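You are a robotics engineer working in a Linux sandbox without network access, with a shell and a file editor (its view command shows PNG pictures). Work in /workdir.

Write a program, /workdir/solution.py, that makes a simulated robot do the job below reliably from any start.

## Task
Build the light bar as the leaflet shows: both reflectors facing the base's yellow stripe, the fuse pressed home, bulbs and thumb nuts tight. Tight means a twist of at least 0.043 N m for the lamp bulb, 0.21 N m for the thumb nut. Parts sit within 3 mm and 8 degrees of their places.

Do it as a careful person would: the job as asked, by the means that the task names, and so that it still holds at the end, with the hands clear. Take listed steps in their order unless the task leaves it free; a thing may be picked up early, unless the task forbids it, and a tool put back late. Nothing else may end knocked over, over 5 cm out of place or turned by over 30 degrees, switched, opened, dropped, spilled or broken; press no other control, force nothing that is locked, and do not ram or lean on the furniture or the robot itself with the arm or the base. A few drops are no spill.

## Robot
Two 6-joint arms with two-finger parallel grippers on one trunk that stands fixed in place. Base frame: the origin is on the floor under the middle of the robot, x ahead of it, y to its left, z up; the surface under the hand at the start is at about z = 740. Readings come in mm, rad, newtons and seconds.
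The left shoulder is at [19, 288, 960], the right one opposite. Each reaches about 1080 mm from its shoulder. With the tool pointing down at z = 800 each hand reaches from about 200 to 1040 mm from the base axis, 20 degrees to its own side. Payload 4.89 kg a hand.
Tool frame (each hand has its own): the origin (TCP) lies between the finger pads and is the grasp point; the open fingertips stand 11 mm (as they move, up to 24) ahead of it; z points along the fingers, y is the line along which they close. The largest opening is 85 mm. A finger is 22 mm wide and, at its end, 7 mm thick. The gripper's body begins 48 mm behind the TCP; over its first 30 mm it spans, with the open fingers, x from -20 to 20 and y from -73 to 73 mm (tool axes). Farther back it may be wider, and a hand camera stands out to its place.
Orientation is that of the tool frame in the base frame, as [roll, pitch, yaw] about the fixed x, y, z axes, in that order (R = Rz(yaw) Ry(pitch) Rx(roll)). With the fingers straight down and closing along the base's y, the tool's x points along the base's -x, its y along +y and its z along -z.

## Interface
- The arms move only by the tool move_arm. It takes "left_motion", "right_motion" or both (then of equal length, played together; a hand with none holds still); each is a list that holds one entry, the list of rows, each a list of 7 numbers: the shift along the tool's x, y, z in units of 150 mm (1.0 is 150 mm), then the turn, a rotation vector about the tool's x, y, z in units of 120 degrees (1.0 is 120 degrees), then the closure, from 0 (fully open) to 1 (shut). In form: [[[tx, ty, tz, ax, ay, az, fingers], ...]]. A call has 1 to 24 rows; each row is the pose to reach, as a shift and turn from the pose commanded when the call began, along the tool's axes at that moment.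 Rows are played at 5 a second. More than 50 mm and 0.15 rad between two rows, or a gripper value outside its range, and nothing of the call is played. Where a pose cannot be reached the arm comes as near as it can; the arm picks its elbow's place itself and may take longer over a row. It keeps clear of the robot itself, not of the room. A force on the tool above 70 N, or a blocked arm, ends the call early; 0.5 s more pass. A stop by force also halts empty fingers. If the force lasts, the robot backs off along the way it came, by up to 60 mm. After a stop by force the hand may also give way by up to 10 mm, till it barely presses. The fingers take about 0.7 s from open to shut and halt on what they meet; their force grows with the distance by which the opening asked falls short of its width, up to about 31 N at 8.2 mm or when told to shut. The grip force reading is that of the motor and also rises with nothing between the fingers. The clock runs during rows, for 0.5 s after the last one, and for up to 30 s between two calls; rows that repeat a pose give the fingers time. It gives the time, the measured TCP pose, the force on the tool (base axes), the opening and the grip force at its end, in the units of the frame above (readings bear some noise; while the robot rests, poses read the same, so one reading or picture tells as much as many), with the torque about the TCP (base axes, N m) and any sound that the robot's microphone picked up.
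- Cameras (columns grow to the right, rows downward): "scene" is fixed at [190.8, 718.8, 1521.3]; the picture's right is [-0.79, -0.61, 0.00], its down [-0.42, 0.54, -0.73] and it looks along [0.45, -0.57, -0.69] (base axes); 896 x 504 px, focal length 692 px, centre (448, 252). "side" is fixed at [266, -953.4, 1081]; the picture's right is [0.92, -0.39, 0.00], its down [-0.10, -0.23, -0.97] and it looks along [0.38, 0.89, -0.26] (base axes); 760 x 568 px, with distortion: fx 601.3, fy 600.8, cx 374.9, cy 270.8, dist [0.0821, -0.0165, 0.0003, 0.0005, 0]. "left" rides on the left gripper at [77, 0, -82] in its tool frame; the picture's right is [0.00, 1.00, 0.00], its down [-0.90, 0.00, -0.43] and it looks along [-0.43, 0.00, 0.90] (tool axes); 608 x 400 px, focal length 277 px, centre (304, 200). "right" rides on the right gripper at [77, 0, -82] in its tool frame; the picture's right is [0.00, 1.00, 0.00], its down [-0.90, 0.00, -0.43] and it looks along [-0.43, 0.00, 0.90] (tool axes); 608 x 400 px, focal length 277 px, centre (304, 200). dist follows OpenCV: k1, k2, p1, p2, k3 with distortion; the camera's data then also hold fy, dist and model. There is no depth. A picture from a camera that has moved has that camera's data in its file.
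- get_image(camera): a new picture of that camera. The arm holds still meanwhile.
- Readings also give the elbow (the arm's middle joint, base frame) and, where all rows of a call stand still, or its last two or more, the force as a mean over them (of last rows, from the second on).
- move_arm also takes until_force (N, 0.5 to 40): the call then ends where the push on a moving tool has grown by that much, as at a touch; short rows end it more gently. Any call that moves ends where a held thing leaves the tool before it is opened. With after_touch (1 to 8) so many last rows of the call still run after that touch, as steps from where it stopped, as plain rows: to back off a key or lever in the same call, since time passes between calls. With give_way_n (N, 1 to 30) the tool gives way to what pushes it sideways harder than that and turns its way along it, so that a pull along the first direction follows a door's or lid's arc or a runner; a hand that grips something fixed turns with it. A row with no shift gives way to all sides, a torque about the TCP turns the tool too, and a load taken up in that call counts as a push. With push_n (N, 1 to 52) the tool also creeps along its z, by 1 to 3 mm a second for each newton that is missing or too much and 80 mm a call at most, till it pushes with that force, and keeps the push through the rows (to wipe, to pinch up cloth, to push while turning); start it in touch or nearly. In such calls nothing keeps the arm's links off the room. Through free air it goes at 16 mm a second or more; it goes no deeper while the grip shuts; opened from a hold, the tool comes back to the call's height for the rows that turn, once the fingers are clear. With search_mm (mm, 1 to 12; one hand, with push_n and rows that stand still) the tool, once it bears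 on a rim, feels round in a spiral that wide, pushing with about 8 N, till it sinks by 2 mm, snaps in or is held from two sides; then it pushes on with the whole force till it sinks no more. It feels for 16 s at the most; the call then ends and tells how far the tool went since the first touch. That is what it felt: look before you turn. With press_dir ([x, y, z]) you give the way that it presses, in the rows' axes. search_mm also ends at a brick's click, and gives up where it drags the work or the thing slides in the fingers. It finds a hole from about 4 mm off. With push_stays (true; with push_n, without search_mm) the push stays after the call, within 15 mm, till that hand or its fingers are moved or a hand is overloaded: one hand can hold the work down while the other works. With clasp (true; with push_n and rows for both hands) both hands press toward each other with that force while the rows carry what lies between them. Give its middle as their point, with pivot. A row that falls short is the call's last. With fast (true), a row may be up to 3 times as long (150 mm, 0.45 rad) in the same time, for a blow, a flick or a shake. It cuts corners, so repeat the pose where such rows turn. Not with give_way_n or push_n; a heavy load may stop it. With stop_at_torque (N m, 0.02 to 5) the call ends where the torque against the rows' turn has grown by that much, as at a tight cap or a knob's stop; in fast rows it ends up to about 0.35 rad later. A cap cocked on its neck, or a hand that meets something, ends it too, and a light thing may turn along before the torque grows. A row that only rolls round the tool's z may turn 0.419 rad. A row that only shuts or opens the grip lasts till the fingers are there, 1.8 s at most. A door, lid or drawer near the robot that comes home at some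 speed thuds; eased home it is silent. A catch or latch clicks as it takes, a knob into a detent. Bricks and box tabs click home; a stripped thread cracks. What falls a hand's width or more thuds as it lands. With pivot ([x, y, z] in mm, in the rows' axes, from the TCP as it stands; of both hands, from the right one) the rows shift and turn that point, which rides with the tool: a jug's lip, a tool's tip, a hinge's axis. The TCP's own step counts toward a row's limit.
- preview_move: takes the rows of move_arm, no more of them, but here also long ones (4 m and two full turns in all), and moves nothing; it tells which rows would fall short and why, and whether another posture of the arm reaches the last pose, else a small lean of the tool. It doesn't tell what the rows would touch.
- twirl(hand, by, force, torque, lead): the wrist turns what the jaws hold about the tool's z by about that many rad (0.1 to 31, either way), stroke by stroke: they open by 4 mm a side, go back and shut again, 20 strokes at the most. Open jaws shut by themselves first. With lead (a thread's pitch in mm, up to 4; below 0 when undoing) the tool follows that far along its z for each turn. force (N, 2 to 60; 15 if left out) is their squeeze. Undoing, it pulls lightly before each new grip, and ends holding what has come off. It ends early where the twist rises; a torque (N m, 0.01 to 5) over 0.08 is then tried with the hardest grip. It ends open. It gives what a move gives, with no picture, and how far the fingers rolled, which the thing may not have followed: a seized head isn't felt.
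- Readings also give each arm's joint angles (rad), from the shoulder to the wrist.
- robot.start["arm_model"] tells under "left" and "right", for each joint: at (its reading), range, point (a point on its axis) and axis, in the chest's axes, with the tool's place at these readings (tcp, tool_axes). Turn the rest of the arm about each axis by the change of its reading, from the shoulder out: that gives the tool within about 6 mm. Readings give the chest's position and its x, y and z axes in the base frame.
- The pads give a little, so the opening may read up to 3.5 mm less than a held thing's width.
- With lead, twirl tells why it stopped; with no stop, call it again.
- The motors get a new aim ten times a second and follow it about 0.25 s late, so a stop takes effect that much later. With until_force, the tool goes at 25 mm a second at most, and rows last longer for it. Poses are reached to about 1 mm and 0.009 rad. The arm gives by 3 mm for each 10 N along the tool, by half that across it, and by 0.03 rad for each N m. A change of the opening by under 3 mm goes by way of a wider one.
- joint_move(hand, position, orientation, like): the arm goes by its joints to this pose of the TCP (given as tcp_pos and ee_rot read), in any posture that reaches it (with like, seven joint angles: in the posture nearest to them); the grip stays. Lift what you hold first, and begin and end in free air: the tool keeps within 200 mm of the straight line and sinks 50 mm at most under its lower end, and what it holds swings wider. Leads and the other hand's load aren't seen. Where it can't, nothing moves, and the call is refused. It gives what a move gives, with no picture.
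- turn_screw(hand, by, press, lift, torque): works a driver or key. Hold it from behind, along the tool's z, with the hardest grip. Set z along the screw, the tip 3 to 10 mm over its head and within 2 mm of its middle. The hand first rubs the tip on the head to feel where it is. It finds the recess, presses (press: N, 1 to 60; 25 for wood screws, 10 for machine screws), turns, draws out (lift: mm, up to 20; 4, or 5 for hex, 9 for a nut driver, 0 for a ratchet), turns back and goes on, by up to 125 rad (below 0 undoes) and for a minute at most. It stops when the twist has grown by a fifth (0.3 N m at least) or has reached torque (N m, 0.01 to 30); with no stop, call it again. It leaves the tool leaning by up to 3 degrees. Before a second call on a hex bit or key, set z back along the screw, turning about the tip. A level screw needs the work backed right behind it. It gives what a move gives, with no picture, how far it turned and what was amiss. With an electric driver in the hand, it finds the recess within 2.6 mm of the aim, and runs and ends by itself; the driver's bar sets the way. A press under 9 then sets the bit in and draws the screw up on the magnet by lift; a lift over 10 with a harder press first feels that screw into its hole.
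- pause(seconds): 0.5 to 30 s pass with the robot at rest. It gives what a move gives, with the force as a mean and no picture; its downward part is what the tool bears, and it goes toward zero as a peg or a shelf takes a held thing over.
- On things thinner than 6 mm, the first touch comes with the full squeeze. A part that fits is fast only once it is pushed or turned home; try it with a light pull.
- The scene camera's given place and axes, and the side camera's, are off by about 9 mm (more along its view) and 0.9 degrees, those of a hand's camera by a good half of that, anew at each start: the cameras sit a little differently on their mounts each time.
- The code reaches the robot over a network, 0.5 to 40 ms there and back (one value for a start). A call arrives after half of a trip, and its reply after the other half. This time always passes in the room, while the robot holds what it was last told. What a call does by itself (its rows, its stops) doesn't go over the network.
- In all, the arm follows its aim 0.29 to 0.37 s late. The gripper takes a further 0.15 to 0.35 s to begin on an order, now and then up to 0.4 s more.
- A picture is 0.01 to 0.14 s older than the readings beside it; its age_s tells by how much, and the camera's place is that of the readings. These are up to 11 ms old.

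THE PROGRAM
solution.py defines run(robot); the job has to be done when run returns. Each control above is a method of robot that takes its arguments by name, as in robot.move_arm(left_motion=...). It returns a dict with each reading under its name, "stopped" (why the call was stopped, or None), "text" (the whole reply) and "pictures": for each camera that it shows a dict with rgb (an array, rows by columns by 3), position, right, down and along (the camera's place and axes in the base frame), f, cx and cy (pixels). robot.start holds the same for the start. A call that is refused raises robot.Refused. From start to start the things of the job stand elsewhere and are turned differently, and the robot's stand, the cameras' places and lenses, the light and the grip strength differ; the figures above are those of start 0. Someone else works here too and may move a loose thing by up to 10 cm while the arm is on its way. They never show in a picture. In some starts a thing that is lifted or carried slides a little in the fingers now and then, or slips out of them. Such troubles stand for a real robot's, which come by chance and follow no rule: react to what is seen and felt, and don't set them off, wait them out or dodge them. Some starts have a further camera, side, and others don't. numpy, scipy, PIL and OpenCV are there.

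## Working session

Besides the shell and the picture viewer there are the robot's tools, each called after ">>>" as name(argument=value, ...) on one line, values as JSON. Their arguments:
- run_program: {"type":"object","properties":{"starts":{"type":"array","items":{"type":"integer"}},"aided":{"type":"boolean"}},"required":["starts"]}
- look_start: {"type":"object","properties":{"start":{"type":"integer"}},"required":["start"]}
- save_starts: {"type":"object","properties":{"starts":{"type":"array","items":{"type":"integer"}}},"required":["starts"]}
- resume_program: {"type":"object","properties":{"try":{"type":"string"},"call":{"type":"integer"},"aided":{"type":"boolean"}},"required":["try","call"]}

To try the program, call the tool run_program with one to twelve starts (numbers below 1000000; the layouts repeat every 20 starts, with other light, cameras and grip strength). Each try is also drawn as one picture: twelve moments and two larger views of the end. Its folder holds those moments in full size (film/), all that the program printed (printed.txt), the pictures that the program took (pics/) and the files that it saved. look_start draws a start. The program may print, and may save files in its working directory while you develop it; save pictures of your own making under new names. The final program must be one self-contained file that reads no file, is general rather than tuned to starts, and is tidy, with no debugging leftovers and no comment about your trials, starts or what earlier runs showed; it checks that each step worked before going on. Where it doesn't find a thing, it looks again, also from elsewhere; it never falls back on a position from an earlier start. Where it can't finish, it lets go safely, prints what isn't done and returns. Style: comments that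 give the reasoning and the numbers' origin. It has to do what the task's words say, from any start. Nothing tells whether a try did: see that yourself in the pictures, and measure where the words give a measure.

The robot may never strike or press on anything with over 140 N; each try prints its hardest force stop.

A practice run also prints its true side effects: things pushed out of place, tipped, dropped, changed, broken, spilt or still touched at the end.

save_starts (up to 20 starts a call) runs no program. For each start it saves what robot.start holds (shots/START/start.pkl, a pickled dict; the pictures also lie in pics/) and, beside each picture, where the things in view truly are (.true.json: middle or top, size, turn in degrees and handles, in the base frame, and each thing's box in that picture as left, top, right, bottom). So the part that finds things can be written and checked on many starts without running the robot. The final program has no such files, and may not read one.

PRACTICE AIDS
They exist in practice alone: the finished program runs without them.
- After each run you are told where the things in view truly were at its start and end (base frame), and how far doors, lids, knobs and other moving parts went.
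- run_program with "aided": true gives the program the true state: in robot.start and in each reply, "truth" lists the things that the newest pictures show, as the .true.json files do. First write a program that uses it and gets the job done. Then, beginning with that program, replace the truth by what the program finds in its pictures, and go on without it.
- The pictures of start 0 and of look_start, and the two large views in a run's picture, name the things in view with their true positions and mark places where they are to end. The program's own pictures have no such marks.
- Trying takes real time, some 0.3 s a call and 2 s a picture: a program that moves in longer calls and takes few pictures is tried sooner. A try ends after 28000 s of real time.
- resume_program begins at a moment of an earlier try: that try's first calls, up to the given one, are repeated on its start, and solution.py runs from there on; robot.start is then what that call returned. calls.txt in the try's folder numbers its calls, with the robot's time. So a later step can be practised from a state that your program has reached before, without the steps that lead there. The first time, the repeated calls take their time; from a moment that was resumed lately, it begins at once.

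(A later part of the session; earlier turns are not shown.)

```bash
cd /workdir/src; cat e_view.py f_fit.py
```

```text
# ---------------------------------------------------------------------------
# Pictures, and fitting shapes to them
# ---------------------------------------------------------------------------

# Colours are taken relative to the green bench, which cancels exposure and colour cast.
# Each is one or more ranges of log(red / green), log(green / blue) and log(green).
GLARE = (0.13, 0.25), (-0.2, 0.1), (0.15, 1.0)
COLOURS = {
    "bench": [((-0.05, 0.05), (-0.05, 0.06), (-0.25, 0.35))],
    "black": [((-0.05, 0.27), (-0.17, 0.12), (-4.0, -0.7)), ((0.14, 0.27), (-0.17, -0.05), (-1.0, -0.35))],
    "white": [((0.12, 0.25), (-0.17, 0.1), (-0.15, 1.0))],
    "steel": [((0.12, 0.25), (-0.2, -0.05), (-0.4, 1.0)), ((-0.1, 0.06), (-0.05, 0.06), (-1.3, -0.3))],
    "chrome": [((0.12, 0.32), (-0.2, 0.08), (-0.4, 1.0)), ((-0.1, 0.06), (-0.05, 0.06), (-1.3, -0.15))],
    "dark": [((-0.02, 0.34), (-0.17, 0.12), (-4.0, -0.5))],
    "gold": [((0.12, 0.35), (0.12, 1.2), (-1.0, 1.0)), ((0.35, 0.5), (0.45, 1.0), (-1.2, 0.0)), GLARE],
    "green": [((-1.5, -0.14), (0.14, 1.5), (-2.0, 0.5))],
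    "red": [((0.7, 2.0), (-0.15, 0.25), (-2.5, 0.0))],
    "amber": [((0.54, 0.95), (0.35, 2.0), (-1.5, 0.3))],
    "lens": [((0.36, 2.0), (-0.15, 2.0), (-2.5, 0.3))],  # either dome, also where it is seen aslant and looks pale
    "wood": [((0.33, 0.52), (0.15, 0.5), (-1.2, 0.4))],
}
BLEND = 0.06, 0.08, 0.2  # how far beyond its range a colour fades out
SHADE = 0, 0, 0.8  # how much darker a thing can be in the hand's shadow

Edges = namedtuple("Edges", "points across offset clear span")


def disc(radius):
    span = np.arange(-int(radius), int(radius) + 1)
    return (np.hypot(span, span[:, None]) <= radius).astype(np.uint8)


def likeness(hues, colour):
    """How well hues (last axis as in COLOURS) go with a colour, from 0 to 1."""
    best = 0
    for ranges in COLOURS[colour]:
        beyond = [(abs(hues[..., k] - (low + high) / 2) - (high - low) / 2) / BLEND[k]
                  for k, (low, high) in enumerate(ranges)]
        best = np.maximum(best, np.minimum(1 - np.maximum.reduce(beyond), 1))
    return best


class Mounting:
    """What is known of a hand camera."""

    def __init__(self):
        self.offset = EYE  # how it really sits, as a pose in its nominal frame
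        self.slack = 20  # pixels by which the fingers may be off their computed place
        self.bench = np.float32([140, 168, 143])  # the bench's colour when it was last in view


class View:
    """One picture from a hand camera."""

    def __init__(self, picture, mounting, width=OPEN):
        axes = np.array([picture["right"], picture["down"], picture["along"]], float).T
        self.nominal = pose(Rotation.from_matrix(axes).as_matrix(), picture["position"])
        self.tool = self.nominal @ inv(MOUNT)
        self.mounting, self.width = mounting, width
        self.f = float(picture["f"])
        self.centre = np.array([picture["cx"], picture["cy"]]) - 0.5  # as array indices
        self.rgb = cv2.GaussianBlur(np.ascontiguousarray(picture["rgb"], np.uint8), (0, 0), 0.5)
        some = np.float32(self.rgb[::4, ::4].reshape(-1, 3))
        r, g, b = some.T
        greenish = (g > 1.07 * r) & (g < 1.4 * r) & (g > 1.05 * b) & (g > 90)
        if greenish.mean() > 0.03:
            mounting.bench = np.median(some[greenish], 0)
        self.bench = mounting.bench
        self.mask_hand()

    def mask_hand(self):
        """Make the map that is 0 where the hand's own fingers are in the picture."""
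        self.free = np.ones(self.rgb.shape[:2], np.uint8)
        for solid in finger_solids(self.width):
            corners = self.project(apply(self.tool, solid.rings.reshape(-1, 3)))
            cv2.fillConvexPoly(self.free, cv2.convexHull(np.round(corners).astype(np.int32)), 0)
        self.free = cv2.erode(self.free, disc(self.mounting.slack))

    @property
    def camera(self):
        return self.nominal @ self.mounting.offset

    def project(self, points):
        local = apply(inv(self.camera), points)
        return self.centre + self.f * local[..., :2] / np.maximum(local[..., 2:], 1.0)

    def shows(self, pixels, margin=3):
        """Which pixels lie in the picture and clear of the hand."""
        size = np.array(self.free.shape[::-1])
        inside = np.all((pixels >= margin) & (pixels < size - 1 - margin), -1)
        index = np.clip(np.round(pixels), 0, size - 1).astype(int)
        return inside & (self.free[index[..., 1], index[..., 0]] > 0)

    def sample(self, pixels):
        grid = np.asarray(pixels, np.float32).reshape(len(pixels), -1, 2)
        values = cv2.remap(self.rgb, grid, None, cv2.INTER_CUBIC, borderMode=cv2.BORDER_REPLICATE)
        return np.float32(values).reshape(*np.shape(pixels)[:-1], 3)

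    def hues(self, rgb):
        logs = np.log(np.maximum(rgb, 0) / self.bench + 0.04)
        return np.stack([logs[..., 0] - logs[..., 1], logs[..., 1] - logs[..., 2], logs[..., 1]], -1)

    def unhidden(self, points, bodies):
        """The numbers of those points that show in the picture; bodies are pairs of shape and pose."""
        index = np.flatnonzero(self.shows(self.project(points)))
        eye = self.camera[:3, 3]
        for shape, T in bodies:
            if len(index):
                back = inv(T)
                index = index[~shape.hides(apply(back, eye), apply(back, points[index]))]
        return index

    def visible(self, shape, T, others=()):
        """The edge points that show of a shape at pose T."""
        index = shape.facing(apply(inv(T), self.camera[:3, 3]))
        return index[self.unhidden(apply(T, shape.points[index]), [(shape, T), *others])]

    def seek(self, shape, T, index, reach):
        """Look across the projected edges, up to reach pixels, for a clear change of colour.

        Gives for each point its place, the edge's normal in the picture, the offset found along it,
        how clear the edge is (0 to 1), and how many pixels of edge the point stands for.
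        """
        points = apply(T, shape.points[index])
        pixels = self.project(points)
        along = self.project(points + 0.1 * shape.tangents[index] @ T[:3, :3].T) - pixels
        span = np.minimum(norm(along, axis=1) * 10 * shape.length[index], 4.0) * shape.weight[index]
        along = unit(along)
        normals = [n[index] @ T[:3, :3].T for n in shape.normals]
        inner = np.all([np.sum(n * (self.camera[:3, 3] - points), 1) > 0 for n in normals], 0)
        across = along[:, ::-1] * [-1, 1]
        across[np.sum(across * (self.project(points + 0.1 * sum(normals)) - pixels), 1) < 0] *= -1  # outward

        steps = np.arange(-reach - 1.5, reach + 1.51, 0.5)
        strip = self.sample(pixels[:, None, None] + steps[:, None, None] * across[:, None, None]
                            + np.array([-1.0, 0, 1])[:, None] * along[:, None, None])
        profile, steps = strip.mean(2), steps[3:-3]
        change = norm(profile[:, 3:-1] - profile[:, 1:-3], axis=2)
        lengthwise = norm(strip[:, 3:-3, 2] - strip[:, 3:-3, 0], axis=2) / 2
        before, peak, after = change[:, :-2], change[:, 1:-1], change[:, 2:]
        # Grain gives changes of about 4 grey levels; an edge that runs askew is another thing's.
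        clear = peak ** 2 / (peak ** 2 + 10.0 ** 2 + (2.5 * lengthwise) ** 2)
        clear *= (peak >= before) & (peak > after)

        # An outline has the part's colour on its inner side only, any other edge on both sides.
        hues, own = self.hues(profile), np.zeros(profile.shape[:2])
        colours = shape.colours[shape.solid[index]]
        for colour in set(colours):
            own[colours == colour] = likeness(hues[colours == colour], colour)
        apt = 0.2 + 0.8 * own[:, :-6] * np.where(inner[:, None], own[:, 6:], 1 - 0.6 * own[:, 6:])

        merit = clear * apt * peak ** 0.4 * np.exp(-0.5 * (steps / (0.8 * reach)) ** 2)
        best = np.arange(len(index)), merit.argmax(1)
        bend = np.minimum(before[best] - 2 * peak[best] + after[best], -1e-6)
        offset = steps[best[1]] + np.clip(0.25 * (before[best] - after[best]) / bend, -0.25, 0.25)
        return Edges(points, across, offset, clear[best], span * np.where(inner, 0.5, 1.0))

    def slopes(self, edges):
        """By how many pixels each edge point moves along its normal for each mm in the room."""
        camera = self.camera
        local = apply(inv(camera), edges.points)
        depth = local[:, 2:]
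        rate = np.c_[edges.across, -np.sum(edges.across * local[:, :2], 1, keepdims=True) / depth]
        return (rate * self.f / depth) @ camera[:3, :3].T


def trust(edges, reach):
    """Least-squares weights (1 / px^2) for edges found within a reach; outliers count for little."""
    return edges.clear * edges.span / 4 / (1 + (edges.offset / (0.6 * reach)) ** 2) ** 2 / (0.3 * reach) ** 2


def equations(shape, T, sights, reach):
    """Least-squares terms for a shift and turn of a shape about its middle (base axes),
    followed by those for a shift and turn of the camera on its mount."""
    H, g = np.zeros((12, 12)), np.zeros(12)
    for view, index in sights:
        edges, camera = view.seek(shape, T, index, reach), view.camera
        slopes, weights = view.slopes(edges), trust(edges, reach)
        J = np.c_[slopes, np.cross(edges.points - apply(T, shape.middle), slopes), -slopes @ camera[:3, :3],
                  -np.cross(edges.points - camera[:3, 3], slopes) @ camera[:3, :3]]
        H += J.T @ (J * weights[:, None])
        g += J.T @ (weights * edges.offset)
    return H, g


def sights_of(shape, T, views, others=()):
    """The views that show a shape, each with the edge points that it shows."""
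    return [(view, index) for view in views if len(index := view.visible(shape, T, others))]


# How far a fit may take a thing from its guessed pose: mm along, and rad about, x, y and z.
LEVEL = 20, 20, 1e-3, 1e-5, 1e-5, 0.3
LOOSE = 10, 10, 5, 0.2, 0.2, 0.3


def fit(shape, T, views, spread=LEVEL, reaches=(4, 3, 2, 1.5, 1.5), others=(), axes=None):
    """Move a shape onto its edges in the pictures. The spread holds at and along the pose axes."""
    axes = shift(*apply(T, shape.middle)) if axes is None else axes
    stiffness, moved = np.diag(1 / np.square(spread)), np.zeros(6)
    for number, reach in enumerate(reaches):
        if number % 3 == 0:
            sights = sights_of(shape, T, views, others)
        H, g = equations(shape, T, sights, reach)
        rot, lever = axes[:3, :3], apply(T, shape.middle) - axes[:3, 3]
        B = np.block([[rot, np.cross(rot.T, lever).T], [np.zeros((3, 3)), rot]])
        step = np.linalg.solve(B.T @ H[:6, :6] @ B + stiffness, B.T @ g[:6] - stiffness @ moved)
        moved += step
        T = axes @ shift(*step[:3]) @ turn(*step[3:]) @ inv(axes) @ T
    return T


def edge_match(shape, T, views, others=()):
    """The share of a shape's edges that the pictures show where they should be."""
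    found, sought = 0.0, 20.0  # so that a few pixels' worth prove nothing
    for view, index in sights_of(shape, T, views, others):
        pixel = norm(view.camera[:3, 3] - apply(T, shape.middle)) / view.f
        tolerance = max(1.0, 0.7 / pixel)
        edges = view.seek(shape, T, index, round(3 * tolerance) / 2)
        found += np.sum(edges.span * edges.clear / (1 + (edges.offset / tolerance) ** 4))
        sought += edges.span.sum()
    return found / sought


def edge_span(shape, T, views, others=()):
    """How many pixels' worth of a shape's edges the pictures ought to show."""
    return sum(view.seek(shape, T, index, 1).span.sum() for view, index in sights_of(shape, T, views, others))


def colour_match(shape, T, views, others=(), unseen=0.0):
    """The share of a shape's skin that has its proper colour in the pictures."""
    points, normals, owner = (column[:400] for column in shape.skin)
    found, sought = 10 * unseen, 10.0
    for view in views:
        facing = np.sum(normals * unit(apply(inv(T), view.camera[:3, 3]) - points), 1)
        index = np.flatnonzero(facing > 0.2)
        index = index[view.unhidden(apply(T, points[index]), [(shape, T), *others])]
        for colour in set(shape.colours[owner[index]]):
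            some = index[shape.colours[owner[index]] == colour]
            hues = view.hues(view.sample(view.project(apply(T, points[some]))))
            least = 0.6 * (colour == "chrome")  # that takes on any colour around it
            found += facing[some] @ np.maximum(likeness(hues, colour), 0.8 * likeness(hues + SHADE, colour)).clip(least)
            sought += facing[some].sum()
    return found / sought


def match(shape, T, views, others=()):
    return edge_match(shape, T, views, others) * np.sqrt(colour_match(shape, T, views, others))


def refine(kind, T, views, others=(), leeway=0.0, loose=False):
    """Fit a thing that may be some mm off a guess. Gives its pose, and how well the pictures show it there.

    One picture tells height and tilt poorly, so these are left as guessed. With loose they
    are fitted as well, and taken if they explain the pictures clearly better.
    """
    shape = kind.shape
    if not views:
        return T, 0.0
    pixel = min(norm(view.camera[:3, 3] - apply(T, shape.middle)) / view.f for view in views)
    reaches = 4, 3, 2, 1.5, 1.5
    wide = tuple(reach for reach in (16, 12, 9, 6, 6) if reach < leeway / pixel) + reaches

    def best_of(poses):
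        return max(((U, match(shape, U, views, others)) for U in poses), key=lambda pair: pair[1])

    def spun(U):
        """A gear's turn shows only in its two thin pins, a dome's in its closed end and its rib, which is off centre."""
        if kind is GEAR:
            return max((U @ turn(z=angle) for angle in deg(np.arange(-90, 90, 3))),
                       key=lambda V: edge_match(GEAR_PINS, V, views, others))
        if kind in DOMES:
            around = [(shape, U), *others]
            return max(U, U @ HALF, key=lambda V: edge_match(DOME_RIB, V, views, others)
                       + colour_match(DOME_END, V, views, around, 0.5))
        return U

    def fitted(spread, starts):
        poses = [fit(shape, U, views, spread, first, others) for U in starts for first in {wide, reaches}]
        return best_of([fit(shape, spun(best_of(poses)[0]), views, spread, (1.5, 1.5), others)])

    best = fitted(LEVEL, [T])
    if loose:
        U, merit = fitted(LOOSE, [T, best[0]])
        if merit - 0.07 > best[1]:
            return U, merit - 0.07
    return best


def refine_held(kind, T, view, others, point):
    """Fit a thing that is pinched at a point. Gives its pose and its match.

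    Between the pads it can only slide and swing. One picture hardly tells a slide down from
    one aside, so that is considered only if the thing does not show where it should.
    """
    shape, across = kind.shape, unit(view.tool[:3, 1] * [1, 1, 0])
    axes = pose(np.array([cross(across, EYE[2]), across, EYE[2, :3]]).T, apply(T, point))

    def fitted(U, spread, reaches):
        U = fit(shape, U, [view], spread, reaches, others, axes)
        return U, match(shape, U, [view], others)

    still, merit = fitted(T, (1, 0.1, 1e-3, 1e-5, 1e-5, 0.01), (3, 2, 1.5, 1.5))
    note("held", kind.name, (inv(axes) @ still @ inv(T) @ axes)[:3, 3], round(merit, 2))
    if merit > 0.4 and alike(kind, still, T, 1.0, deg(2)):
        return still, merit
    starts = (axes @ shift(x, 0, z) @ turn(y=deg(swing)) @ inv(axes) @ T
              for x, z, swing in itertools.product((-3, 0, 3), (0, -4), (-8, 0, 8)))
    slid, better = max((fitted(U, (1, 0.1, 1, 1e-5, 0.04, 0.01), (6, 4, 3, 2, 1.5, 1.5)) for U in starts),
                       key=lambda pair: pair[1] - gap(pair[0], T)[0] / 200)
    note("slid?", (inv(axes) @ slid @ inv(T) @ axes)[:3, 3], np.degrees(rotvec(inv(axes) @ slid @ inv(T) @ axes)), round(better, 2))
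    if alike(kind, still, T, 1.0, deg(2)) and better < merit + 0.1:
        return still, merit
    return slid, better


def best_views(shape, T, views, others=(), count=5):
    """Those views that show the most of a shape, and from nearest."""
    points = apply(T, shape.skin[0][:12])
    merits = [len(view.unhidden(points, others)) / norm(view.camera[:3, 3] - points[0]) for view in views]
    return [views[k] for k in np.argsort(merits)[::-1][:count] if merits[k] > 0]


DOME_END = Shape([prism(rect(80, 40) + [0, 25], 76, 76.1, "lens", at=ALONG_X)])
DOME_RIB = Shape(RED.shape.solids[2:])
GEAR_PINS = Shape(GEAR.shape.solids[2:])
BASE_OUTLINE = Shape([BASE.shape.solids[0], prism(rect(31, 12.8), RIM, SOCKET_TOP, "white", at=SOCKET)], 4.0)


def fit_mounting(views, base):
    """Find how a camera sits on its hand, from its views of the base from all round. Gives the base's pose."""
    mounting = views[0].mounting
    stiffness = np.diag(1 / np.square([10, 10, 1e-3, 1e-6, 1e-6, 0.1, 5, 5, 5, 0.01, 0.01, 0.01]))
    # The base's many inner edges could be mistaken for each other, so the bare outline comes first.
    for shape, reaches in ((BASE_OUTLINE, (20, 14, 10, 7, 5, 3, 2)), (BASE.shape, (2, 1.5, 1.5, 1, 1))):
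        for reach in reaches:
            H, g = equations(shape, base, sights_of(shape, base, views), reach)
            step = np.linalg.solve(H + stiffness, g)
            base = shift(*step[:3]) @ about(apply(base, shape.middle), turn(*step[3:6])) @ base
            mounting.offset = mounting.offset @ shift(*step[6:9]) @ turn(*step[9:])
    mounting.slack = 3
    for view in views:
        view.mask_hand()
    return base


# ---------------------------------------------------------------------------
# Finding things
# ---------------------------------------------------------------------------

BENCH = 740.0


@cache
def stencil(kind, rest):
    """What a lying thing looks like from above: for each colour and height, points with weights.
    They count for it on its upper faces, and against it just outside its outline."""
    shape, T = kind.shape, kind.rests[rest]
    eye = apply(inv(T), [0, 0, 3000])
    points, normals, owner = (column[:6000] for column in shape.skin)
    up = np.flatnonzero(normals @ T[2, :3] > 0.3)
    up = up[~shape.hides(eye, points[up])]
    rim = shape.facing(eye)
    outward = unit((sum(shape.normals)[rim] @ T[:3, :3].T) * [1, 1, 0])
    halo = apply(T, shape.points[rim]) + max(4, shape.radius / 15) * outward
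    outside = ~shape.hides(eye, apply(inv(T), halo * [1, 1, 0] - [0, 0, 2])) & ~shape.hides(eye, shape.points[rim])
    places, weights, colours = [apply(T, points[up])], [np.full(len(up), 1 / len(up))], [shape.colours[owner[up]]]
    for colour in sorted(set(colours[0])):  # each sums to nought, so that a plain patch of it scores nothing
        beside = outside & (shape.colours[shape.solid[rim]] == colour)
        places.append(halo[beside if beside.any() else outside])
        weights.append(np.full(len(places[-1]), -np.mean(colours[0] == colour) / len(places[-1])))
        colours.append(np.full(len(places[-1]), colour))
    places, weights, colours = map(np.concatenate, (places, weights, colours))
    colours[np.isin(colours, ("steel", "chrome"))] = "white"  # from above they mirror the ceiling
    step = 5 if shape.radius < 100 else 15
    levels = np.round(places[:, 2] / step) * step
    groups = {key: (colours == key[0]) & (levels == key[1]) for key in set(zip(colours, levels)) if key[1] < 115}
    return {key: (places[some, :2], weights[some]) for key, some in groups.items() if abs(weights[some]).sum() > 0.004}


class Chart:
    """A patch of the bench, with the colours from several pictures laid over level planes above it.
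    At a surface's true height the pictures agree; at other heights they blur."""

    def __init__(self, views, low, high, cell=2.0):
        self.views, self.low, self.cell = views, np.array(low, float), cell
        self.size = tuple(np.ceil((high - self.low) / cell).astype(int))
        self.tints, self.seen, self.layers = {}, {}, {}

    def laid(self, pictures, height):
        total = np.zeros(self.size[::-1], np.float32)
        plane = np.array([[self.cell, 0, self.low[0]], [0, self.cell, self.low[1]], [0, 0, BENCH + height], [0, 0, 1]])
        for view, picture in zip(self.views, pictures):
            lens = np.array([[view.f, 0, view.centre[0]], [0, view.f, view.centre[1]], [0, 0, 1]])
            total += cv2.warpPerspective(picture, lens @ inv(view.camera)[:3] @ plane, self.size,
                                         flags=cv2.INTER_LINEAR | cv2.WARP_INVERSE_MAP)
        return total / 255

    def layer(self, colour, height):
        if colour not in self.tints:
            self.tints[colour] = [np.uint8(255 * likeness(view.hues(view.rgb), colour)) * view.free
                                  for view in self.views]
        if height not in self.seen:
            self.seen[height] = self.laid([255 * view.free for view in self.views], height)
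        if (colour, height) not in self.layers:
            share = self.laid(self.tints[colour], height) / (self.seen[height] + 0.4)
            self.layers[colour, height] = np.uint8(255 * share)
        return self.layers[colour, height] / np.float32(255)

    def outline(self):
        """The corners of the bench top, as far as it lies in the patch."""
        green = cv2.morphologyEx(np.uint8(self.layer("bench", 0) > 0.4), cv2.MORPH_OPEN, disc(3))
        contour = max(cv2.findContours(green, cv2.RETR_EXTERNAL, cv2.CHAIN_APPROX_SIMPLE)[0], key=cv2.contourArea)
        return np.float32(self.low + self.cell * cv2.convexHull(contour)[:, 0])

    def guesses(self, kind, rests, count, allowed=lambda kind, T: True, ground=0):
        """The likeliest rough poses of a kind of thing, among those that a test allows."""
        half = int(1.1 * kind.shape.radius / self.cell) + 4
        peaks = []
        for rest in rests:
            fold = kind.fold if abs(kind.rests[rest][2, 2]) > 0.999 else 1
            yaws = np.arange(0, 360 / fold, 15 if kind.shape.radius < 60 else 6) if fold else [0]
            for yaw in deg(yaws):
                score = 0
                for (colour, level), (points, weights) in stencil(kind, rest).items():
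                    cells = np.round(points @ turn(z=yaw)[:2, :2].T / self.cell).astype(int) + half
                    kernel = np.zeros((2 * half + 1,) * 2, np.float32)
                    np.add.at(kernel, (cells[:, 1], cells[:, 0]), weights)
                    score += cv2.filter2D(self.layer(colour, level + ground), -1, kernel, borderType=cv2.BORDER_CONSTANT)
                rows, columns = np.nonzero((score > 0.1) & (score == cv2.dilate(score, np.ones((9, 9)))))
                peaks += [(score[row, column], self.low + self.cell * np.array([column, row]), yaw, rest)
                          for row, column in zip(rows, columns)]
        poses = []
        for _, place, yaw, rest in sorted(peaks, key=lambda peak: -peak[0]):
            T = shift(*place, BENCH + ground) @ turn(z=yaw) @ kind.rests[rest]
            if not any(alike(kind, T, U, 12, deg(35)) for U in poses) and allowed(kind, T):
                poses.append(T)
                if len(poses) == count:
                    break
        return poses


def twins(kind, T, steps=12):
    """The poses that cannot be told from T; for a round thing, so many of them."""
    count = kind.fold or steps
    return [T @ turn(z=2 * np.pi * k / count) for k in range(count)]


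def alike(kind, A, B, distance, angle):
    if norm(apply(A, kind.shape.middle) - apply(B, kind.shape.middle)) > distance:
        return False
    return (min(gap(A, U)[1] for U in twins(kind, B)) if kind.fold else tilt_of(inv(A) @ B)) <= angle
```

```bash
cd /workdir/src; cat g_arm.py h_world.py
```

```text
# ---------------------------------------------------------------------------
# The arms
# ---------------------------------------------------------------------------

class Trouble(Exception):
    """A step did not go as it should."""


class Arm:
    """One arm: what it can reach, where it is, and the calls that move it."""

    STEP, SWING = 45.0, 0.135  # a row may go 50 mm and 0.15 rad
    SCATTER = 0.45  # mm on each axis, by which a move misses the pose that was asked for

    def __init__(self, robot, side):
        self.robot, self.side = robot, side
        self.sign = 1 if side == "left" else -1
        model = robot.start["arm_model"][side]
        points, axes = np.array(model["point"]), np.array(model["axis"])
        self.root = points[0] @ np.array(robot.start["chest axes"]) + robot.start["chest position"]
        self.offset = (points[6] - points[0]) @ axes[1]
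        self.upper, self.fore = (norm(np.cross(points[b] - points[a], axes[1])) for a, b in ((1, 3), (3, 4)))
        self.knuckle = abs((points[6] - points[4]) @ axes[5])
        self.length = abs((model["tcp"] - points[5]) @ axes[6])
        self.roll_limit = model["range"][6][1] - 0.12
        self.mounting = Mounting()
        self.bias = EYE  # the camera's data tell the tool's pose better than the readings do
        self.closure = 0.0
        self.load, self.in_hand = None, EYE  # the thing that it holds, and that thing's pose in the tool frame
        self.held = OPEN  # the opening at which it took that thing
        self.heard = ""  # all sounds during its calls
        self.read(robot.start)
        self.aim, self.doubt = self.pose, self.SCATTER ** 2

    # The arm is built like a UR5: upper arm and forearm swing in one upright plane.

    def wrist(self, at, along):
        """The wrist's middle, the normal of the arm's plane, and the last link's direction."""
        middle = at - self.length * along
        x, y, _ = middle - self.root
        bearing = np.arctan2(y, x) - np.arcsin(np.clip(self.offset / np.hypot(x, y), -1, 1))
        normal = np.array([-np.sin(bearing), np.cos(bearing), 0])
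        return middle, normal, unit(cross(along, normal))

    def roll(self, T):
        """The last joint's angle at a pose, apart from its sign."""
        ahead = self.wrist(T[:3, 3], T[:3, 2])[2]
        return np.arctan2(-ahead @ T[:3, 1], -ahead @ T[:3, 0])

    def reaches(self, T):
        """Whether the arm gets there with its elbow still bent and its wrist off its stops."""
        middle, normal, ahead = self.wrist(T[:3, 3], T[:3, 2])
        span = middle - self.knuckle * ahead - self.offset * normal - self.root
        return (230 < norm(span) < self.upper + self.fore - 10 and abs(normal @ T[:3, 2]) < 0.9
                and abs(np.arctan2(-ahead @ T[:3, 1], -ahead @ T[:3, 0])) < self.roll_limit)

    def links(self, T):
        """Points round the wrist and the lower forearm, which are about 110 mm thick."""
        middle, normal, ahead = self.wrist(T[:3, 3], T[:3, 2])
        knuckle = middle - self.knuckle * ahead
        end = knuckle - self.offset * normal
        spine = np.array([middle, knuckle, (knuckle + end) / 2, end, end + 100 * unit(self.root - end)])
        return (spine[:, None] + 60 * np.r_[np.eye(3), -np.eye(3)]).reshape(-1, 3)

    def line(self, A, B, step=STEP):
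        """Poses from A to B, a row apart. The wrist rolls the way that does not pass its stops."""
        rolls = self.roll(A), self.roll(B)

        def between(t):
            at, along = (1 - t) * A[:3, 3] + t * B[:3, 3], unit((1 - t) * A[:3, 2] + t * B[:3, 2])
            ahead = self.wrist(at, along)[2]
            level = pose(np.array([-ahead, cross(ahead, along), along]).T, at)
            return level @ turn(z=-(1 - t) * rolls[0] - t * rolls[1])

        marks = [between(t) for t in np.linspace(0, 1, 5)]
        rows = 4 * np.max([gap(a, b) for a, b in zip(marks, marks[1:])] / np.array([step, self.SWING]))
        return [between(t) for t in np.linspace(0, 1, int(rows) + 2)[1:]]

    # Calls

    def read(self, reply):
        self.reply = reply
        self.reading = pose(Rotation.from_euler("xyz", reply[self.side + "_ee_rot"]).as_matrix(),
                            reply[self.side + "_tcp_pos"])
        self.width = reply[self.side + "_grip_width"]
        self.heard += str(reply.get("heard", ""))
        note(setattr(self, "force", np.array(reply[self.side + "_wrist_force"])))

    @property
    def pose(self):
        return self.biased(self.reading, self.bias)

    @staticmethod
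    def biased(T, bias):
        return pose(bias[:3, :3] @ T[:3, :3], bias[:3, 3] + T[:3, 3])

    def call(self, name, **arguments):
        """A call after which only the readings tell what pose the robot aims at."""
        try:
            self.read(getattr(self.robot, name)(**arguments))
        except self.robot.Refused as refusal:
            raise Trouble(f"the {self.side} arm refused a move ({refusal})") from None
        self.aim, self.doubt = self.pose, self.SCATTER ** 2
        self.mind_load()
        return self.reply

    def pause(self, seconds=0.5):
        self.read(self.robot.pause(seconds=seconds))
        self.mind_load()

    def mind_load(self):
        thing = self.load
        if thing:
            thing.pose = self.pose @ self.in_hand
            if self.width < self.held - 4:
                self.load = None
                thing.lose("has slipped out of the fingers")

    def play(self, poses, **options):
        """Move through poses, one to a row. Gives why the arm stopped early, or None."""
        for first in range(0, len(poses), 22):  # so that no row turns by over half a turn
            batch = poses[first:first + 22]
            steps = [inv(self.aim) @ T for T in batch]
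            rows = [[*map(float, S[:3, 3] / 150), *map(float, rotvec(S) / deg(120)), self.closure] for S in steps]
            # Rows count from the pose last aimed at. It is not read out, so it is tracked
            # from the readings, which scatter round it.
            doubt = self.doubt + 0.01 + (0.002 * norm(steps[-1][:3, 3])) ** 2
            stopped = self.call("move_arm", **{self.side + "_motion": [rows]}, **options)["stopped"]
            if stopped:
                return stopped
            if gap(self.pose, batch[-1])[0] < 3 and "push_n" not in options:
                self.aim[:3, 3] += (batch[-1] - self.aim)[:3, 3] * self.SCATTER ** 2 / (doubt + self.SCATTER ** 2)
                self.doubt = 1 / (1 / doubt + 1 / self.SCATTER ** 2)
        return None

    def follow(self, poses):
        """Go through free air. The arm lags after a long way, and is then sent to the last pose again."""
        stopped = self.play(poses + poses[-1:])
        if not stopped and 3 < gap(self.pose, poses[-1])[0] < 25:
            stopped = self.play(self.line(self.aim, poses[-1]))
        distance, angle = gap(self.pose, poses[-1])
        if stopped or distance > 6 or angle > 0.05:
            raise Trouble(f"the {self.side} arm did not get to its pose ({stopped or 'out of reach'})")

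    def move(self, T, step=STEP):
        self.follow(self.line(self.aim, T, step))

    def feel(self, T, force=4):
        """Go slowly toward a pose. Gives whether the tool met something on the way."""
        return bool(self.play(self.line(self.aim, T, 20), until_force=force))

    def push(self, depth, force, **options):
        """Creep straight down by up to a depth, till the tool bears a force; a force below 0 pulls up.

        Unlike a move, this adds no scatter. It goes at 2 mm a second for each newton, and a row lasts 0.2 s.
        """
        for rows in range(4 + int(max(depth, 0) / (0.36 * abs(force))), 0, -22):
            way = -np.sign(force) * self.aim[2, :3]
            self.play([self.aim] * min(rows, 22), push_n=abs(force), press_dir=way.tolist(), **options)

    def settle(self, T, within=0.4):
        """Try for a pose until the foot of what is held, or else the TCP, is that near to its place in x and y."""
        point = self.in_hand[:3, 3] * bool(self.load)
        for attempt in range(12):
            miss = apply(self.pose, point) - apply(T, point)
            askew = gap(self.pose, T)[1] > 0.008 + 0.001 * attempt
            if norm(miss[:2]) < within * 1.06 ** attempt and abs(miss[2]) < 1 and not askew:
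                break
            goal = T if askew else pose(self.aim[:3, :3], apply(T, point) - self.pose[:3, :3] @ point)
            if gap(goal, self.aim)[0] < 0.6:  # the arm ignores a smaller step
                goal = at_height(goal, self.aim[2, 3] + np.copysign(0.6, (goal - self.aim)[2, 3]))
            self.move(goal)

    def fingers(self, width):
        self.closure = float(np.clip(1 - width / OPEN, 0, 1))
        aim, doubt = self.aim, self.doubt
        self.play([aim, aim])
        self.aim, self.doubt = aim, doubt

    def look(self):
        self.pause()  # a picture is up to 0.14 s older than its camera's data
        view = View(self.robot.get_image(camera=self.side)["pictures"][self.side], self.mounting, self.width)
        before = self.pose
        self.bias = pose(view.tool[:3, :3] @ self.reading[:3, :3].T, (view.tool - self.reading)[:3, 3])
        self.aim = self.pose @ inv(before) @ self.aim
        return view


# ---------------------------------------------------------------------------
# What is known of the bench, and how the hands get about over it
# ---------------------------------------------------------------------------

class Thing:
    """A thing with its last known pose."""

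    def __init__(self, kind):
        self.kind, self.pose = kind, None
        self.lost = True
        self.seated = False

    def footprint(self):
        return cv2.convexHull(np.float32(apply(self.pose, self.kind.shape.corners)[:, :2]))

    def lose(self, why):
        """Give up the step at hand, and have the thing looked for again."""
        self.lost, self.seated = True, False
        raise Trouble(f"the {self.kind.name} {why}")


class Relief:
    """How high things stand on the bench, as a map with cells of 1 mm. Whatever is above it can rise freely."""

    LOW, SIZE = np.array([150, -900]), np.array([1150, 1800])

    def __init__(self, bodies, floor=BENCH):
        top = np.full(self.SIZE, floor, np.float32)
        for shape, T in bodies:
            points = apply(T, shape.cloud)
            np.maximum.at(top, self.cells(points), np.float32(points[:, 2]))
        self.maps = {0: cv2.morphologyEx(top, cv2.MORPH_CLOSE, np.ones((5, 5)))}

    def cells(self, points):
        return tuple(np.clip(points[:, :2] - self.LOW, 0, self.SIZE - 1).astype(int).T)

    def headroom(self, points, margin):
        """By how much some points clear all that stands within a margin of them."""
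        if margin not in self.maps:
            self.maps[margin] = cv2.dilate(self.maps[0], disc(min(margin, 4)), iterations=max(1, int(margin / 4)))
        return np.min(points[:, 2] - self.maps[margin][self.cells(points)])


class Bench:
    def __init__(self):
        self.base, self.leaflet, self.holder = Thing(BASE), Thing(LEAFLET), Thing(HOLDER)
        self.parts = [Thing(kind) for kind in PARTS for _ in range(kind.count)]
        self.things = [self.base, self.leaflet, self.holder, *self.parts]
        self.outline = None

    def bodies(self, *but):
        return [(thing.kind.shape, thing.pose) for thing in self.things if not thing.lost and thing not in but]

    def missing(self):
        """The things to be looked for, the large ones first. The job can be done without the holder."""
        lost = [thing for thing in self.things if thing.lost]
        return sorted(lost, key=lambda thing: -thing.kind.shape.radius) if lost != [self.holder] else []

    def inside(self, point):
        """How far a point lies within the bench's edges."""
        return cv2.pointPolygonTest(self.outline, (float(point[0]), float(point[1])), True)

    def beneath(self, kind, T, *but):
        """The kinds of the things over which a thing's middle is at a pose."""
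        point = apply(T, kind.shape.middle)[:2].tolist()
        return {thing.kind for thing in self.things if not thing.lost and thing not in but
                and cv2.pointPolygonTest(thing.footprint(), point, False) > 0}

    def place(self, thing, T):
        """Note where a thing has been seen. The base is loose too, and takes its parts along."""
        if thing is self.base:
            for part in self.parts:
                if part.seated:
                    part.pose = T @ inv(thing.pose) @ part.pose
        thing.pose, thing.lost = T, False


BERTH, CLEAR = 20, 15  # mm kept beside and under a travelling hand, which cuts corners


def clear_height(arm, T, cloud, relief):
    """How high the tool must be to travel at a pose; the cloud is the hand with its load."""
    return T[2, 3] + max(0.0, CLEAR - relief.headroom(np.r_[apply(T, cloud), arm.links(T)], BERTH))


class Pilot:
    """Takes the hands from place to place. One works at a time, while the other waits at its own side."""

    def __init__(self, robot, bench):
        self.bench = bench
        self.arms = [Arm(robot, "left"), Arm(robot, "right")]
        self.parked = set()

    def park(self, arm):
        if arm not in self.parked:
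            self.fly(arm, tool_pose((420, arm.sign * 560, 1050)))
            self.parked.add(arm)

    def travel(self, arm, goal):
        """Go to a pose, or to as near above it as is safe at speed."""
        self.park(self.arms[arm is self.arms[0]])
        self.parked.discard(arm)
        self.fly(arm, goal)

    def fly(self, arm, goal):
        """Go straight up, and then over things no higher than needed: what slips out should not fall far."""
        # A missing thing may stand anywhere, but none is taller than the studs.
        relief = Relief(self.bench.bodies(arm.load), BENCH + STUD_TOP * bool(self.bench.missing()))
        cloud = hand_cloud(round(np.clip(arm.width, 0, OPEN)))
        cloud = np.r_[cloud, apply(arm.in_hand, arm.load.kind.shape.points) if arm.load else hand_cloud(OPEN)]
        path = [arm.aim] + arm.line(arm.aim, goal, 30)
        for _ in range(20):
            # The arm lags by about two rows, so each height is gained that much earlier and kept that much longer.
            heights = np.pad([clear_height(arm, T, cloud, relief) for T in path], 2)
            heights = np.array([max(heights[k:k + 5]) for k in range(len(path))])
            ridge = np.minimum(np.maximum.accumulate(heights), np.maximum.accumulate(heights[::-1])[::-1])
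            stations = [at_height(T, z) for T, z in zip(path, ridge)]
            beyond = [k for k, T in enumerate(stations) if not arm.reaches(T)]
            for k in beyond:  # the higher the hand, the less far it reaches
                path[k] = shift(*5 * unit((arm.root - path[k][:3, 3])[:2])) @ path[k]
            if not beyond:
                break
        first, last = (at_height(T, clear_height(arm, T, cloud, relief)) for T in (arm.aim, goal))
        poses = list(filter(arm.reaches, arm.line(arm.aim, first, 12))) or [arm.aim]
        for station in poses[-1:] + stations + [last] * bool(arm.reaches(last)):
            poses += arm.line(poses[-1], station)
        arm.follow(poses)
```

```bash
cd /workdir/src; cat i_plan.py j_scout.py
```

```text
# ---------------------------------------------------------------------------
# Choosing grips
# ---------------------------------------------------------------------------

SLIGHT, WIDE, ROUND = (0, -12, 12, -24, 24), tuple(range(-50, 51, 10)), tuple(range(-170, 181, 10))

# The pads meet a part either side of a point, closing along its y turned by yaw, across a width.
# Their tips pass the point by up to a bite, and stay above the height low, under which the seat is in the way.
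# Before and after, they stand open by play more. The tool may lean about the line of closing, by these degrees.
Pinch = namedtuple("Pinch", "point yaw width bite low play leans cost", defaults=[0, 16, WIDE, 0])
Move = namedtuple("Move", "cost arm pinch start grip goal")

ACROSS = np.pi / 2
STEEP = np.cos(deg(62))  # a hand that leans farther brings its wrist too near the bench
SKEW = np.sin(deg(35))  # how far from level the fingers may close
MOUTH = 11, deg(12)  # a part that is this near to its seat has entered it
HANDY = 0.8, 0.5  # takes a place toward the robot and toward its middle, where both hands reach
DOME_PINCHES = [Pinch((7.5, 0, 102), 0, 12, 8, 93.5, 20, WIDE), Pinch((7.5, 0, 102), ACROSS, 74, 8, 93.5, 11, WIDE, 0.8)]
PINCHES = {
    BUSH: [Pinch((0, 0, 5), 0, 32.6, 4)],
    GEAR: [Pinch((0, 0, 5), deg(yaw), 56, 4, leans=SLIGHT, cost=abs(yaw) / 200) for yaw in (0, -45, 45, 90)],
    MOTOR: [Pinch((0, 18.5, 12), ACROSS, 24, 6, 4.5, 12, WIDE), Pinch((0, 18.5, 15), 0, 30, 4, 10.5, 9, ROUND, 0.4)],
    BULB: [Pinch((0, 0, 32), 0, 19, 7, leans=ROUND)],
    REFLECTOR: [Pinch((0, 7, 51), ACROSS, 52, 9, leans=ROUND), Pinch((0, 17, 52), 0, 4.5, 7, leans=ROUND, cost=2)],
    FUSE: [Pinch((0, 0, 21), ACROSS, 29, 6, 8, 10, ROUND), Pinch((0, 0, 21), 0, 9, 6, 10, 12, ROUND)],
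    MIRROR: [Pinch((0, 0, 61), 0, 26, 7, leans=ROUND)],
    RED: DOME_PINCHES,
    AMBER: DOME_PINCHES,
    COVER: [Pinch((0, 0, 95), 0, 10, 6, 88, 16, WIDE), Pinch((0, 0, 95), ACROSS, 38, 6, 88, 14, WIDE, 0.8)],
    NUT: [Pinch((0, 0, 11), 0, 27.5, 5, 5, 12, ROUND)],
}


@cache
def contacts(kind, pinch):
    """The points of a part that lie in the plane of either pad."""
    across = apply(inv(tool_pose(pinch.point, pinch.yaw)), kind.shape.cloud)[:, 1]
    return [kind.shape.cloud[abs(side * across - pinch.width / 2) < 1.3] for side in BOTH]


def hold(kind, pinch, grip):
    """How far a part could slide in a grip before it is off the pads, which are 22 mm wide."""
    sides = (apply(inv(grip), points) for points in contacts(kind, pinch))
    return min(np.minimum(11 - abs(points[:, 0]), tip_of(pinch.width) - points[:, 2]).max() for points in sides)


@cache
def deepest_grip(kind, pinch, lean, floor):
    """The tool's pose in a part's frame, and its hold. The floor is the plane on which the part lies, in that frame.

    The tips clear the floor and the seat by 1.5 mm. A leaning pad reaches lowest
    with one corner, so it may hold better a little aside of the pinch's point.
    """
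    def grip(aside):
        T = tool_pose(pinch.point, pinch.yaw, deg(lean)) @ shift(aside)
        bites = [(height - 1.5 - 11 * abs(x) - (pinch.width + pinch.play) / 2 * abs(y)) / -z
                 for x, y, z, height in np.array([floor, (0, 0, 1, -pinch.low)]) @ T if z < -STEEP]
        T = T @ shift(z=round(min([pinch.bite, *bites]), 1) - tip_of(pinch.width))
        return T, hold(kind, pinch, T) - abs(aside) / 20

    centred = grip(0)
    return centred if centred[1] > 7 else max(map(grip, range(-10, 11, 2)), key=lambda pair: pair[1])


def downward(T):
    """Whether the fingers point downward at a tool pose, and close about level."""
    return T[2, 2] < -STEEP and abs(T[2, 1]) < SKEW


def strain(arm, T):
    """How awkward a tool pose is."""
    if not downward(T) or arm.sign * T[1, 3] < -320 or not arm.reaches(T):
        return np.inf
    lean = np.pi - tilt_of(T)
    return 1.3 * lean + lean ** 4 + 0.03 * arm.roll(T) ** 2 + max(0.0, -arm.sign * T[1, 3]) / 800


class Planner:
    """Finds the arm and grip with which one thing gets from a pose to another."""

    def __init__(self, pilot, thing):
        self.pilot, self.thing, self.kind = pilot, thing, thing.kind
        self.relief = Relief(pilot.bench.bodies(thing))

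    def squeeze(self, arm, pinch, T, grip):
        """A cost for how near to other things the hand comes when it grips the thing at pose T."""
        tool, cloud = T @ grip, hand_cloud(round(min(OPEN, pinch.width + pinch.play)))
        points = np.r_[apply(tool, cloud), arm.links(tool)]
        body = np.r_[cloud[:, 2] < -10, np.ones(len(points) - len(cloud))]  # only the fingers may come close from above
        for margin, cost in ((8, 0.0), (4, 0.3), (1.5, 1.2)):
            if self.relief.headroom(points - np.outer(body, [0, 0, margin]), margin) > 0.3:
                laden = np.r_[cloud, apply(inv(grip), self.kind.shape.points)]
                top = max(clear_height(arm, tool, laden, self.relief), tool[2, 3] + 35)
                return cost if arm.reaches(at_height(tool, top)) else np.inf
        return np.inf

    def picks(self, start, upright=False):
        """All ways to grip the thing, with their cost. With upright, the tool must lie along the thing's axis."""
        floor = start[2] - [0, 0, 0, max(BENCH, self.kind.bottom(start))]
        for pinch in PINCHES[self.kind]:
            for lean, spin in itertools.product((0,) if upright else pinch.leans, twins(self.kind, EYE, 24)):
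                T = start @ spin
                if not downward(T @ tool_pose(pinch.point, pinch.yaw, deg(lean))):
                    continue
                grip, depth = deepest_grip(self.kind, pinch, lean, tuple(np.round(floor @ spin, 3)))
                for flip, arm in itertools.product((EYE, HALF), self.pilot.arms) if depth > 3 else ():
                    blind = 0.5 * (self.kind is REFLECTOR and flip is HALF)  # from behind, its shell hides its foot
                    cost = pinch.cost + blind + 0.1 * max(0.0, 10 - depth) ** 2 + strain(arm, T @ grip @ flip)
                    yield Move(cost, arm, pinch, T, grip @ flip, None)

    def ending(self, move, goal):
        """The cost of the best way to set the thing down at a goal with a move's grip, and its pose there."""
        best = np.inf, goal
        options = [(strain(move.arm, T @ move.grip), T) for T in twins(self.kind, goal)]
        for cost, T in sorted(options, key=lambda option: option[0]):
            if cost < best[0] and (cost := cost + self.squeeze(move.arm, move.pinch, T, move.grip)) < best[0]:
                best = cost, T
        return best

    def direct(self, picks, goal, limit=np.inf):
        """The best single move that begins with one of some picks, or None."""
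        best, endings = None, {}
        for move in sorted(picks, key=lambda move: move.cost):
            if move.cost >= limit:
                break
            key = move.arm, move.grip.tobytes()
            if key not in endings:
                endings[key] = self.ending(move, goal)
            cost = move.cost + endings[key][0]
            if cost < limit and (cost := cost + self.squeeze(move.arm, move.pinch, move.start, move.grip)) < limit:
                best, limit = move._replace(cost=cost, goal=endings[key][1]), cost
        return best

    def spots(self, near):
        """A few free places on the bench, the roomy ones near a point first."""
        bench, size = self.pilot.bench, self.kind.shape.radius
        room = cv2.distanceTransform(np.uint8(self.relief.maps[0] < BENCH + 1), cv2.DIST_L2, 5)
        grid = np.mgrid[380:900:15, -600:601:15].reshape(2, -1).T
        room = np.minimum(room[self.relief.cells(grid)], [2 * bench.inside(point) - 50 for point in grid]) - size
        spots = []
        for k in np.argsort(norm(grid - near, axis=1) / 6 - np.minimum(room, 50)):
            if room[k] > 12 and bench.inside(grid[k]) > size and all(norm(grid[k] - spot) > 70 for spot in spots):
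                spots.append(grid[k])
        return spots[:10]

    def halts(self, near, rest, use_holder=False):
        """Groups of poses in which the thing can be set down, to be gripped anew or by the other hand."""
        holder = self.pilot.bench.holder
        if use_holder and self.kind in STANDS and not holder.lost:
            stands = (holder.pose @ stand for stand in STANDS[self.kind])
            yield [T for T in stands if self.relief.headroom(T[None, :3, 3], 8) > -11]  # if empty: they are 10 mm deep
        for spot in self.spots(near):
            yield [shift(*spot, BENCH) @ turn(z=deg(yaw)) @ rest
                   for yaw in range(0, 360 if tilt_of(rest) > 0.1 else 360 // (self.kind.fold or 8), 45)]

    def refuge(self, move):
        """What becomes of a move that cannot be finished: one that sets the thing down nearby, or where it was."""
        for halts in self.halts(move.arm.pose[:2, 3] * [0.8, 1], self.kind.steady[0], self.kind is BULB):
            cost, goal = min((self.ending(move, halt) for halt in halts), key=lambda way: way[0], default=(np.inf, None))
            if cost < np.inf and not self.pilot.bench.missing():
                return move._replace(goal=goal)
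        return move._replace(goal=move.start)

    def route(self, start, goal, upright):
        """The move to the goal, or else the first of two, or None."""
        # What has fallen onto the base is put on the bench first, so that the work can be looked over.
        fallen = BASE in self.pilot.bench.beneath(self.kind, start) and not alike(self.kind, start, goal, *MOUTH)
        best = None if fallen else self.direct(self.picks(start, upright), goal)
        limit = best.cost - 2.5 if best else np.inf  # what the risks of another grip are worth
        picks = list(self.picks(start)) if limit > 1 else []
        for halts in self.halts(goal[:2, 3] * HANDY, self.kind.steady[0], tilt_of(start) > deg(30)) if picks else ():
            for halt in halts:
                first = self.direct(picks, halt, limit)
                second = first and self.direct(self.picks(halt, upright), goal, limit - first.cost)
                if second:
                    best, limit = first, first.cost + second.cost
            if limit < 3.5:
                break
        return best

    def detour(self, start, goal, upright):
        """For a thing that has fallen badly: a move that lays it down so that there is a route from there, or None."""
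        picks = list(self.picks(start))
        for rest in (*self.kind.steady[1:], self.kind.laid(start), self.kind.steady[0]):
            moves = (self.direct(picks, halt) for halts in self.halts(goal[:2, 3] * HANDY, rest) for halt in halts)
            for move in sorted(itertools.islice(filter(None, moves), 8), key=lambda move: move.cost):
                if self.route(move.goal, goal, upright):
                    return move
        return None

    def next_move(self, goal, upright):
        move = self.route(self.thing.pose, goal, upright) or self.detour(self.thing.pose, goal, upright)
        if not move:
            self.thing.lose("lies where neither hand can take it")
        return move


# ---------------------------------------------------------------------------
# Looking round
# ---------------------------------------------------------------------------

SURE, LIKELY = 0.42, 0.27  # matches above which a thing is there, and is worth a closer look


class Scout:
    """Finds the things with the hand cameras, which are far more exact than the fixed ones once calibrated."""

    HEIGHT = 1020  # for the tool while the bench is unknown: its tips then clear the leaflet, the tallest thing

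    def __init__(self, pilot):
        self.pilot, self.bench = pilot, pilot.bench

    def picture(self, arm, T):
        self.pilot.travel(arm, T)
        if arm.closure and not arm.load:
            arm.fingers(OPEN)
        return arm.look()

    def gaze(self, arm, point, yaw, distance, lean=0.0):
        """The views, one or none, that an arm can get of a point with its camera on a given side."""
        T = tool_pose((0, 0, 0), yaw, lean)
        T = shift(*point - apply(T @ MOUNT, [0, 0, distance])) @ T
        x, y = unit((arm.root - point)[:2])
        for angle in deg(np.arange(0, 44, 4)):  # far points are looked at aslant
            U = about(point, turn(-angle * y, angle * x)) @ T
            if arm.reaches(U):
                return [self.picture(arm, U)]
        return []

    def end_view(self, arm, dome):
        """A view of the nearer end of a dome, which tells whether that is the closed one."""
        end = max(dome.pose, dome.pose @ HALF, key=lambda T: T[:3, 0] @ (arm.root - T[:3, 3]))
        return self.gaze(arm, apply(end, [60, 0, 45]), yaw_of(end) + np.pi, 270, deg(10))

    def overview(self, arm, offset=(0, 0)):
        """Pictures of one half of the bench. Every place shows in several, in case something hides it."""
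        views = []
        for x, y, yaw in ((-130, 90, 0), (-130, 330, 0), (-10, 430, 0), (-10, 220, 0),
                          (110, 220, 0), (130, 400, 0), (90, 400, -90), (-90, 330, -90)):
            x, y = self.bench.base.pose[:2, 3] + [x, arm.sign * y] + offset
            poses = (tool_pose((x - back, y, self.HEIGHT), arm.sign * deg(yaw), deg(-10 if yaw else back / 8 - 10))
                     for back in range(0, 300, 10))
            views += [self.picture(arm, T) for T in itertools.islice(filter(arm.reaches, poses), 1)]
        return views

    def close_ups(self, point, yaws=(0, -80, 80), distance=250):
        arm = min(self.pilot.arms, key=lambda arm: norm(arm.root - point) + 150 * (arm in self.pilot.parked))
        return [view for yaw in yaws for view in self.gaze(arm, point, deg(yaw), distance, deg(-10))]

    def spot_base(self, views):
        """The base's rough pose, or None. Only the white socket tells one end from the other."""
        chart, socket = Chart(views, (350, -600), (1250, 600), 4), Shape(BASE_OUTLINE.solids[1:])
        poses = [fit(BASE_OUTLINE, T, views, reaches=(10, 6, 4, 3)) for T in chart.guesses(BASE, [0], 3)]
        poses = [T for T in poses if edge_match(BASE_OUTLINE, T, views) > 0.25]
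        best = max(poses, key=lambda T: colour_match(socket, T, views), default=None)
        return best if poses and colour_match(socket, best, views) > 0.2 else None

    def find_base(self, arm):
        for x, y in ((690, 40), (600, 160), (720, -100), (740, 200)):
            base = self.spot_base([self.picture(arm, tool_pose((x, arm.sign * y, self.HEIGHT + 20), 0, deg(-8)))])
            if base is not None:
                return base
        raise Trouble("the base is not to be seen")

    def calibrate(self, arm):
        """Calibrate a camera on the base. Gives the pictures, which also cover that arm's half of the bench."""
        base = self.bench.base
        for _ in range(3):
            if base.lost:
                self.bench.place(base, self.find_base(arm))
            views = self.overview(arm)
            point = base.pose[:3, 3] + [0, arm.sign * 75, FLOOR]
            for yaw, lean in ((-130, -10), (-75, 0), (0, 15), (0, -15), (90, 0), (165, -10)):
                views += self.gaze(arm, point, -arm.sign * deg(yaw), 260, deg(lean))
            self.bench.place(base, fit_mounting(views, base.pose))
            note("calibrated", arm.side, arm.mounting.offset[:3, 3], rotvec(arm.mounting.offset) * 1000, edge_match(BASE.shape, base.pose, views))
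            if edge_match(BASE.shape, base.pose, views) > 0.55:  # about 0.75, unless the base was moved meanwhile
                return views
            base.lost, arm.mounting = True, Mounting()
        raise Trouble(f"the {arm.side} camera could not be calibrated")

    def survey(self):
        """Find everything on the bench."""
        bench = self.bench
        views = [view for arm in self.pilot.arms for view in self.calibrate(arm)]
        middle = bench.base.pose[:2, 3]
        chart = Chart(views, middle - [400, 800], middle + [500, 800], 4)
        bench.outline = chart.outline()
        self.identify([bench.leaflet], chart)
        if bench.leaflet.lost:
            raise Trouble("the leaflet is not to be seen")
        self.search(views)

    def watch(self, view):
        """Notice it if a loose part is not in a picture that ought to show it well: a hand could run into it."""
        for part in self.bench.parts:
            if not (part.seated or part.lost):
                sight = part.kind.shape, part.pose, [view], self.bench.bodies(part)
                if edge_span(*sight) > 80 and edge_match(*sight) < 0.1:
                    part.lose("has been moved")

    def vacant(self, kind, T):
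        """Whether a thing can lie there: on the bench or on the base, and not in another thing."""
        under = self.bench.beneath(kind, T)
        if BASE in under:
            return kind not in under and kind.bottom(T) > BENCH + FLOOR - 5
        if under:  # only what is small lies on top of other things
            return kind.shape.radius < 30 and not under & {kind, LEAFLET} and kind.bottom(T) > BENCH + 2 - 5 * (kind is FUSE)
        return kind.bottom(T) < BENCH + 8 and self.bench.inside(T[:3, 3]) > 5

    def judge(self, kind, T, views, loose):
        others = self.bench.bodies()
        views = best_views(kind.shape, T, views, others, 12 if kind.shape.radius > 100 else 5)
        return refine(kind, T, views, others, max(3.0, kind.shape.radius / 9), loose)

    def identify(self, things, chart, any_way=False):
        """Find things on a chart. With any_way they may have fallen, as the fuse always has.
        Doubtful finds get a closer look."""
        doubts = []
        for kind in dict.fromkeys(thing.kind for thing in things):
            wanted = [thing for thing in things if thing.kind is kind]
            loose = kind is FUSE or (any_way and kind in PARTS)
            guesses = chart.guesses(kind, [0], 3 * len(wanted) + 2, self.vacant)
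            if loose:
                guesses += chart.guesses(kind, range(1, len(kind.rests)), 6, self.vacant)
            if loose and any_way:
                guesses += [thing.pose for thing in wanted if thing.pose is not None]
                for ground in (FLOOR, ROOF) if kind in (COVER, NUT) else (FLOOR,):
                    guesses += chart.guesses(kind, range(len(kind.rests)), 4, self.vacant, ground)
            finds = sorted((self.judge(kind, T, chart.views, loose) for T in guesses), key=lambda find: -find[1])
            note("finds", kind.name, [(T[:3, 3].round().tolist(), round(np.degrees(tilt_of(T))), round(float(m), 2)) for T, m in finds[:5]])
            for T, merit in finds:
                if wanted and merit > SURE and self.vacant(kind, T):
                    self.bench.place(wanted.pop(), T)
                elif wanted and merit > LIKELY:
                    doubts.append((wanted, kind, T, loose))
        for wanted, kind, T, loose in doubts:
            if wanted and kind is not LEAFLET and self.vacant(kind, T):
                T, merit = self.judge(kind, T, self.close_ups(apply(T, kind.shape.middle)), loose)
                note("doubt", kind.name, T[:3, 3], merit)
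                if merit > (SURE + LIKELY) / 2 and self.vacant(kind, T):
                    self.bench.place(wanted.pop(), T)

    def search(self, views=()):
        """Look for all that is missing: round its last place, and then over the whole bench, from new places each time."""
        bench = self.bench
        for thing in bench.missing():
            if thing.lost and thing.pose is not None:
                point = np.r_[thing.pose[:2, 3], BENCH]
                chart = Chart(self.close_ups(point, (-150, -75, 0, 75, 150), 300), point[:2] - 220, point[:2] + 220)
                self.identify(bench.missing(), chart, True)
        for offset in ((0, 0), (-60, 50), (40, -70)):
            if bench.missing():
                fresh = views or [view for arm in self.pilot.arms for view in self.overview(arm, offset)]
                self.identify(bench.missing(), Chart(fresh, bench.outline.min(0), bench.outline.max(0)), not views)
                views = ()
```

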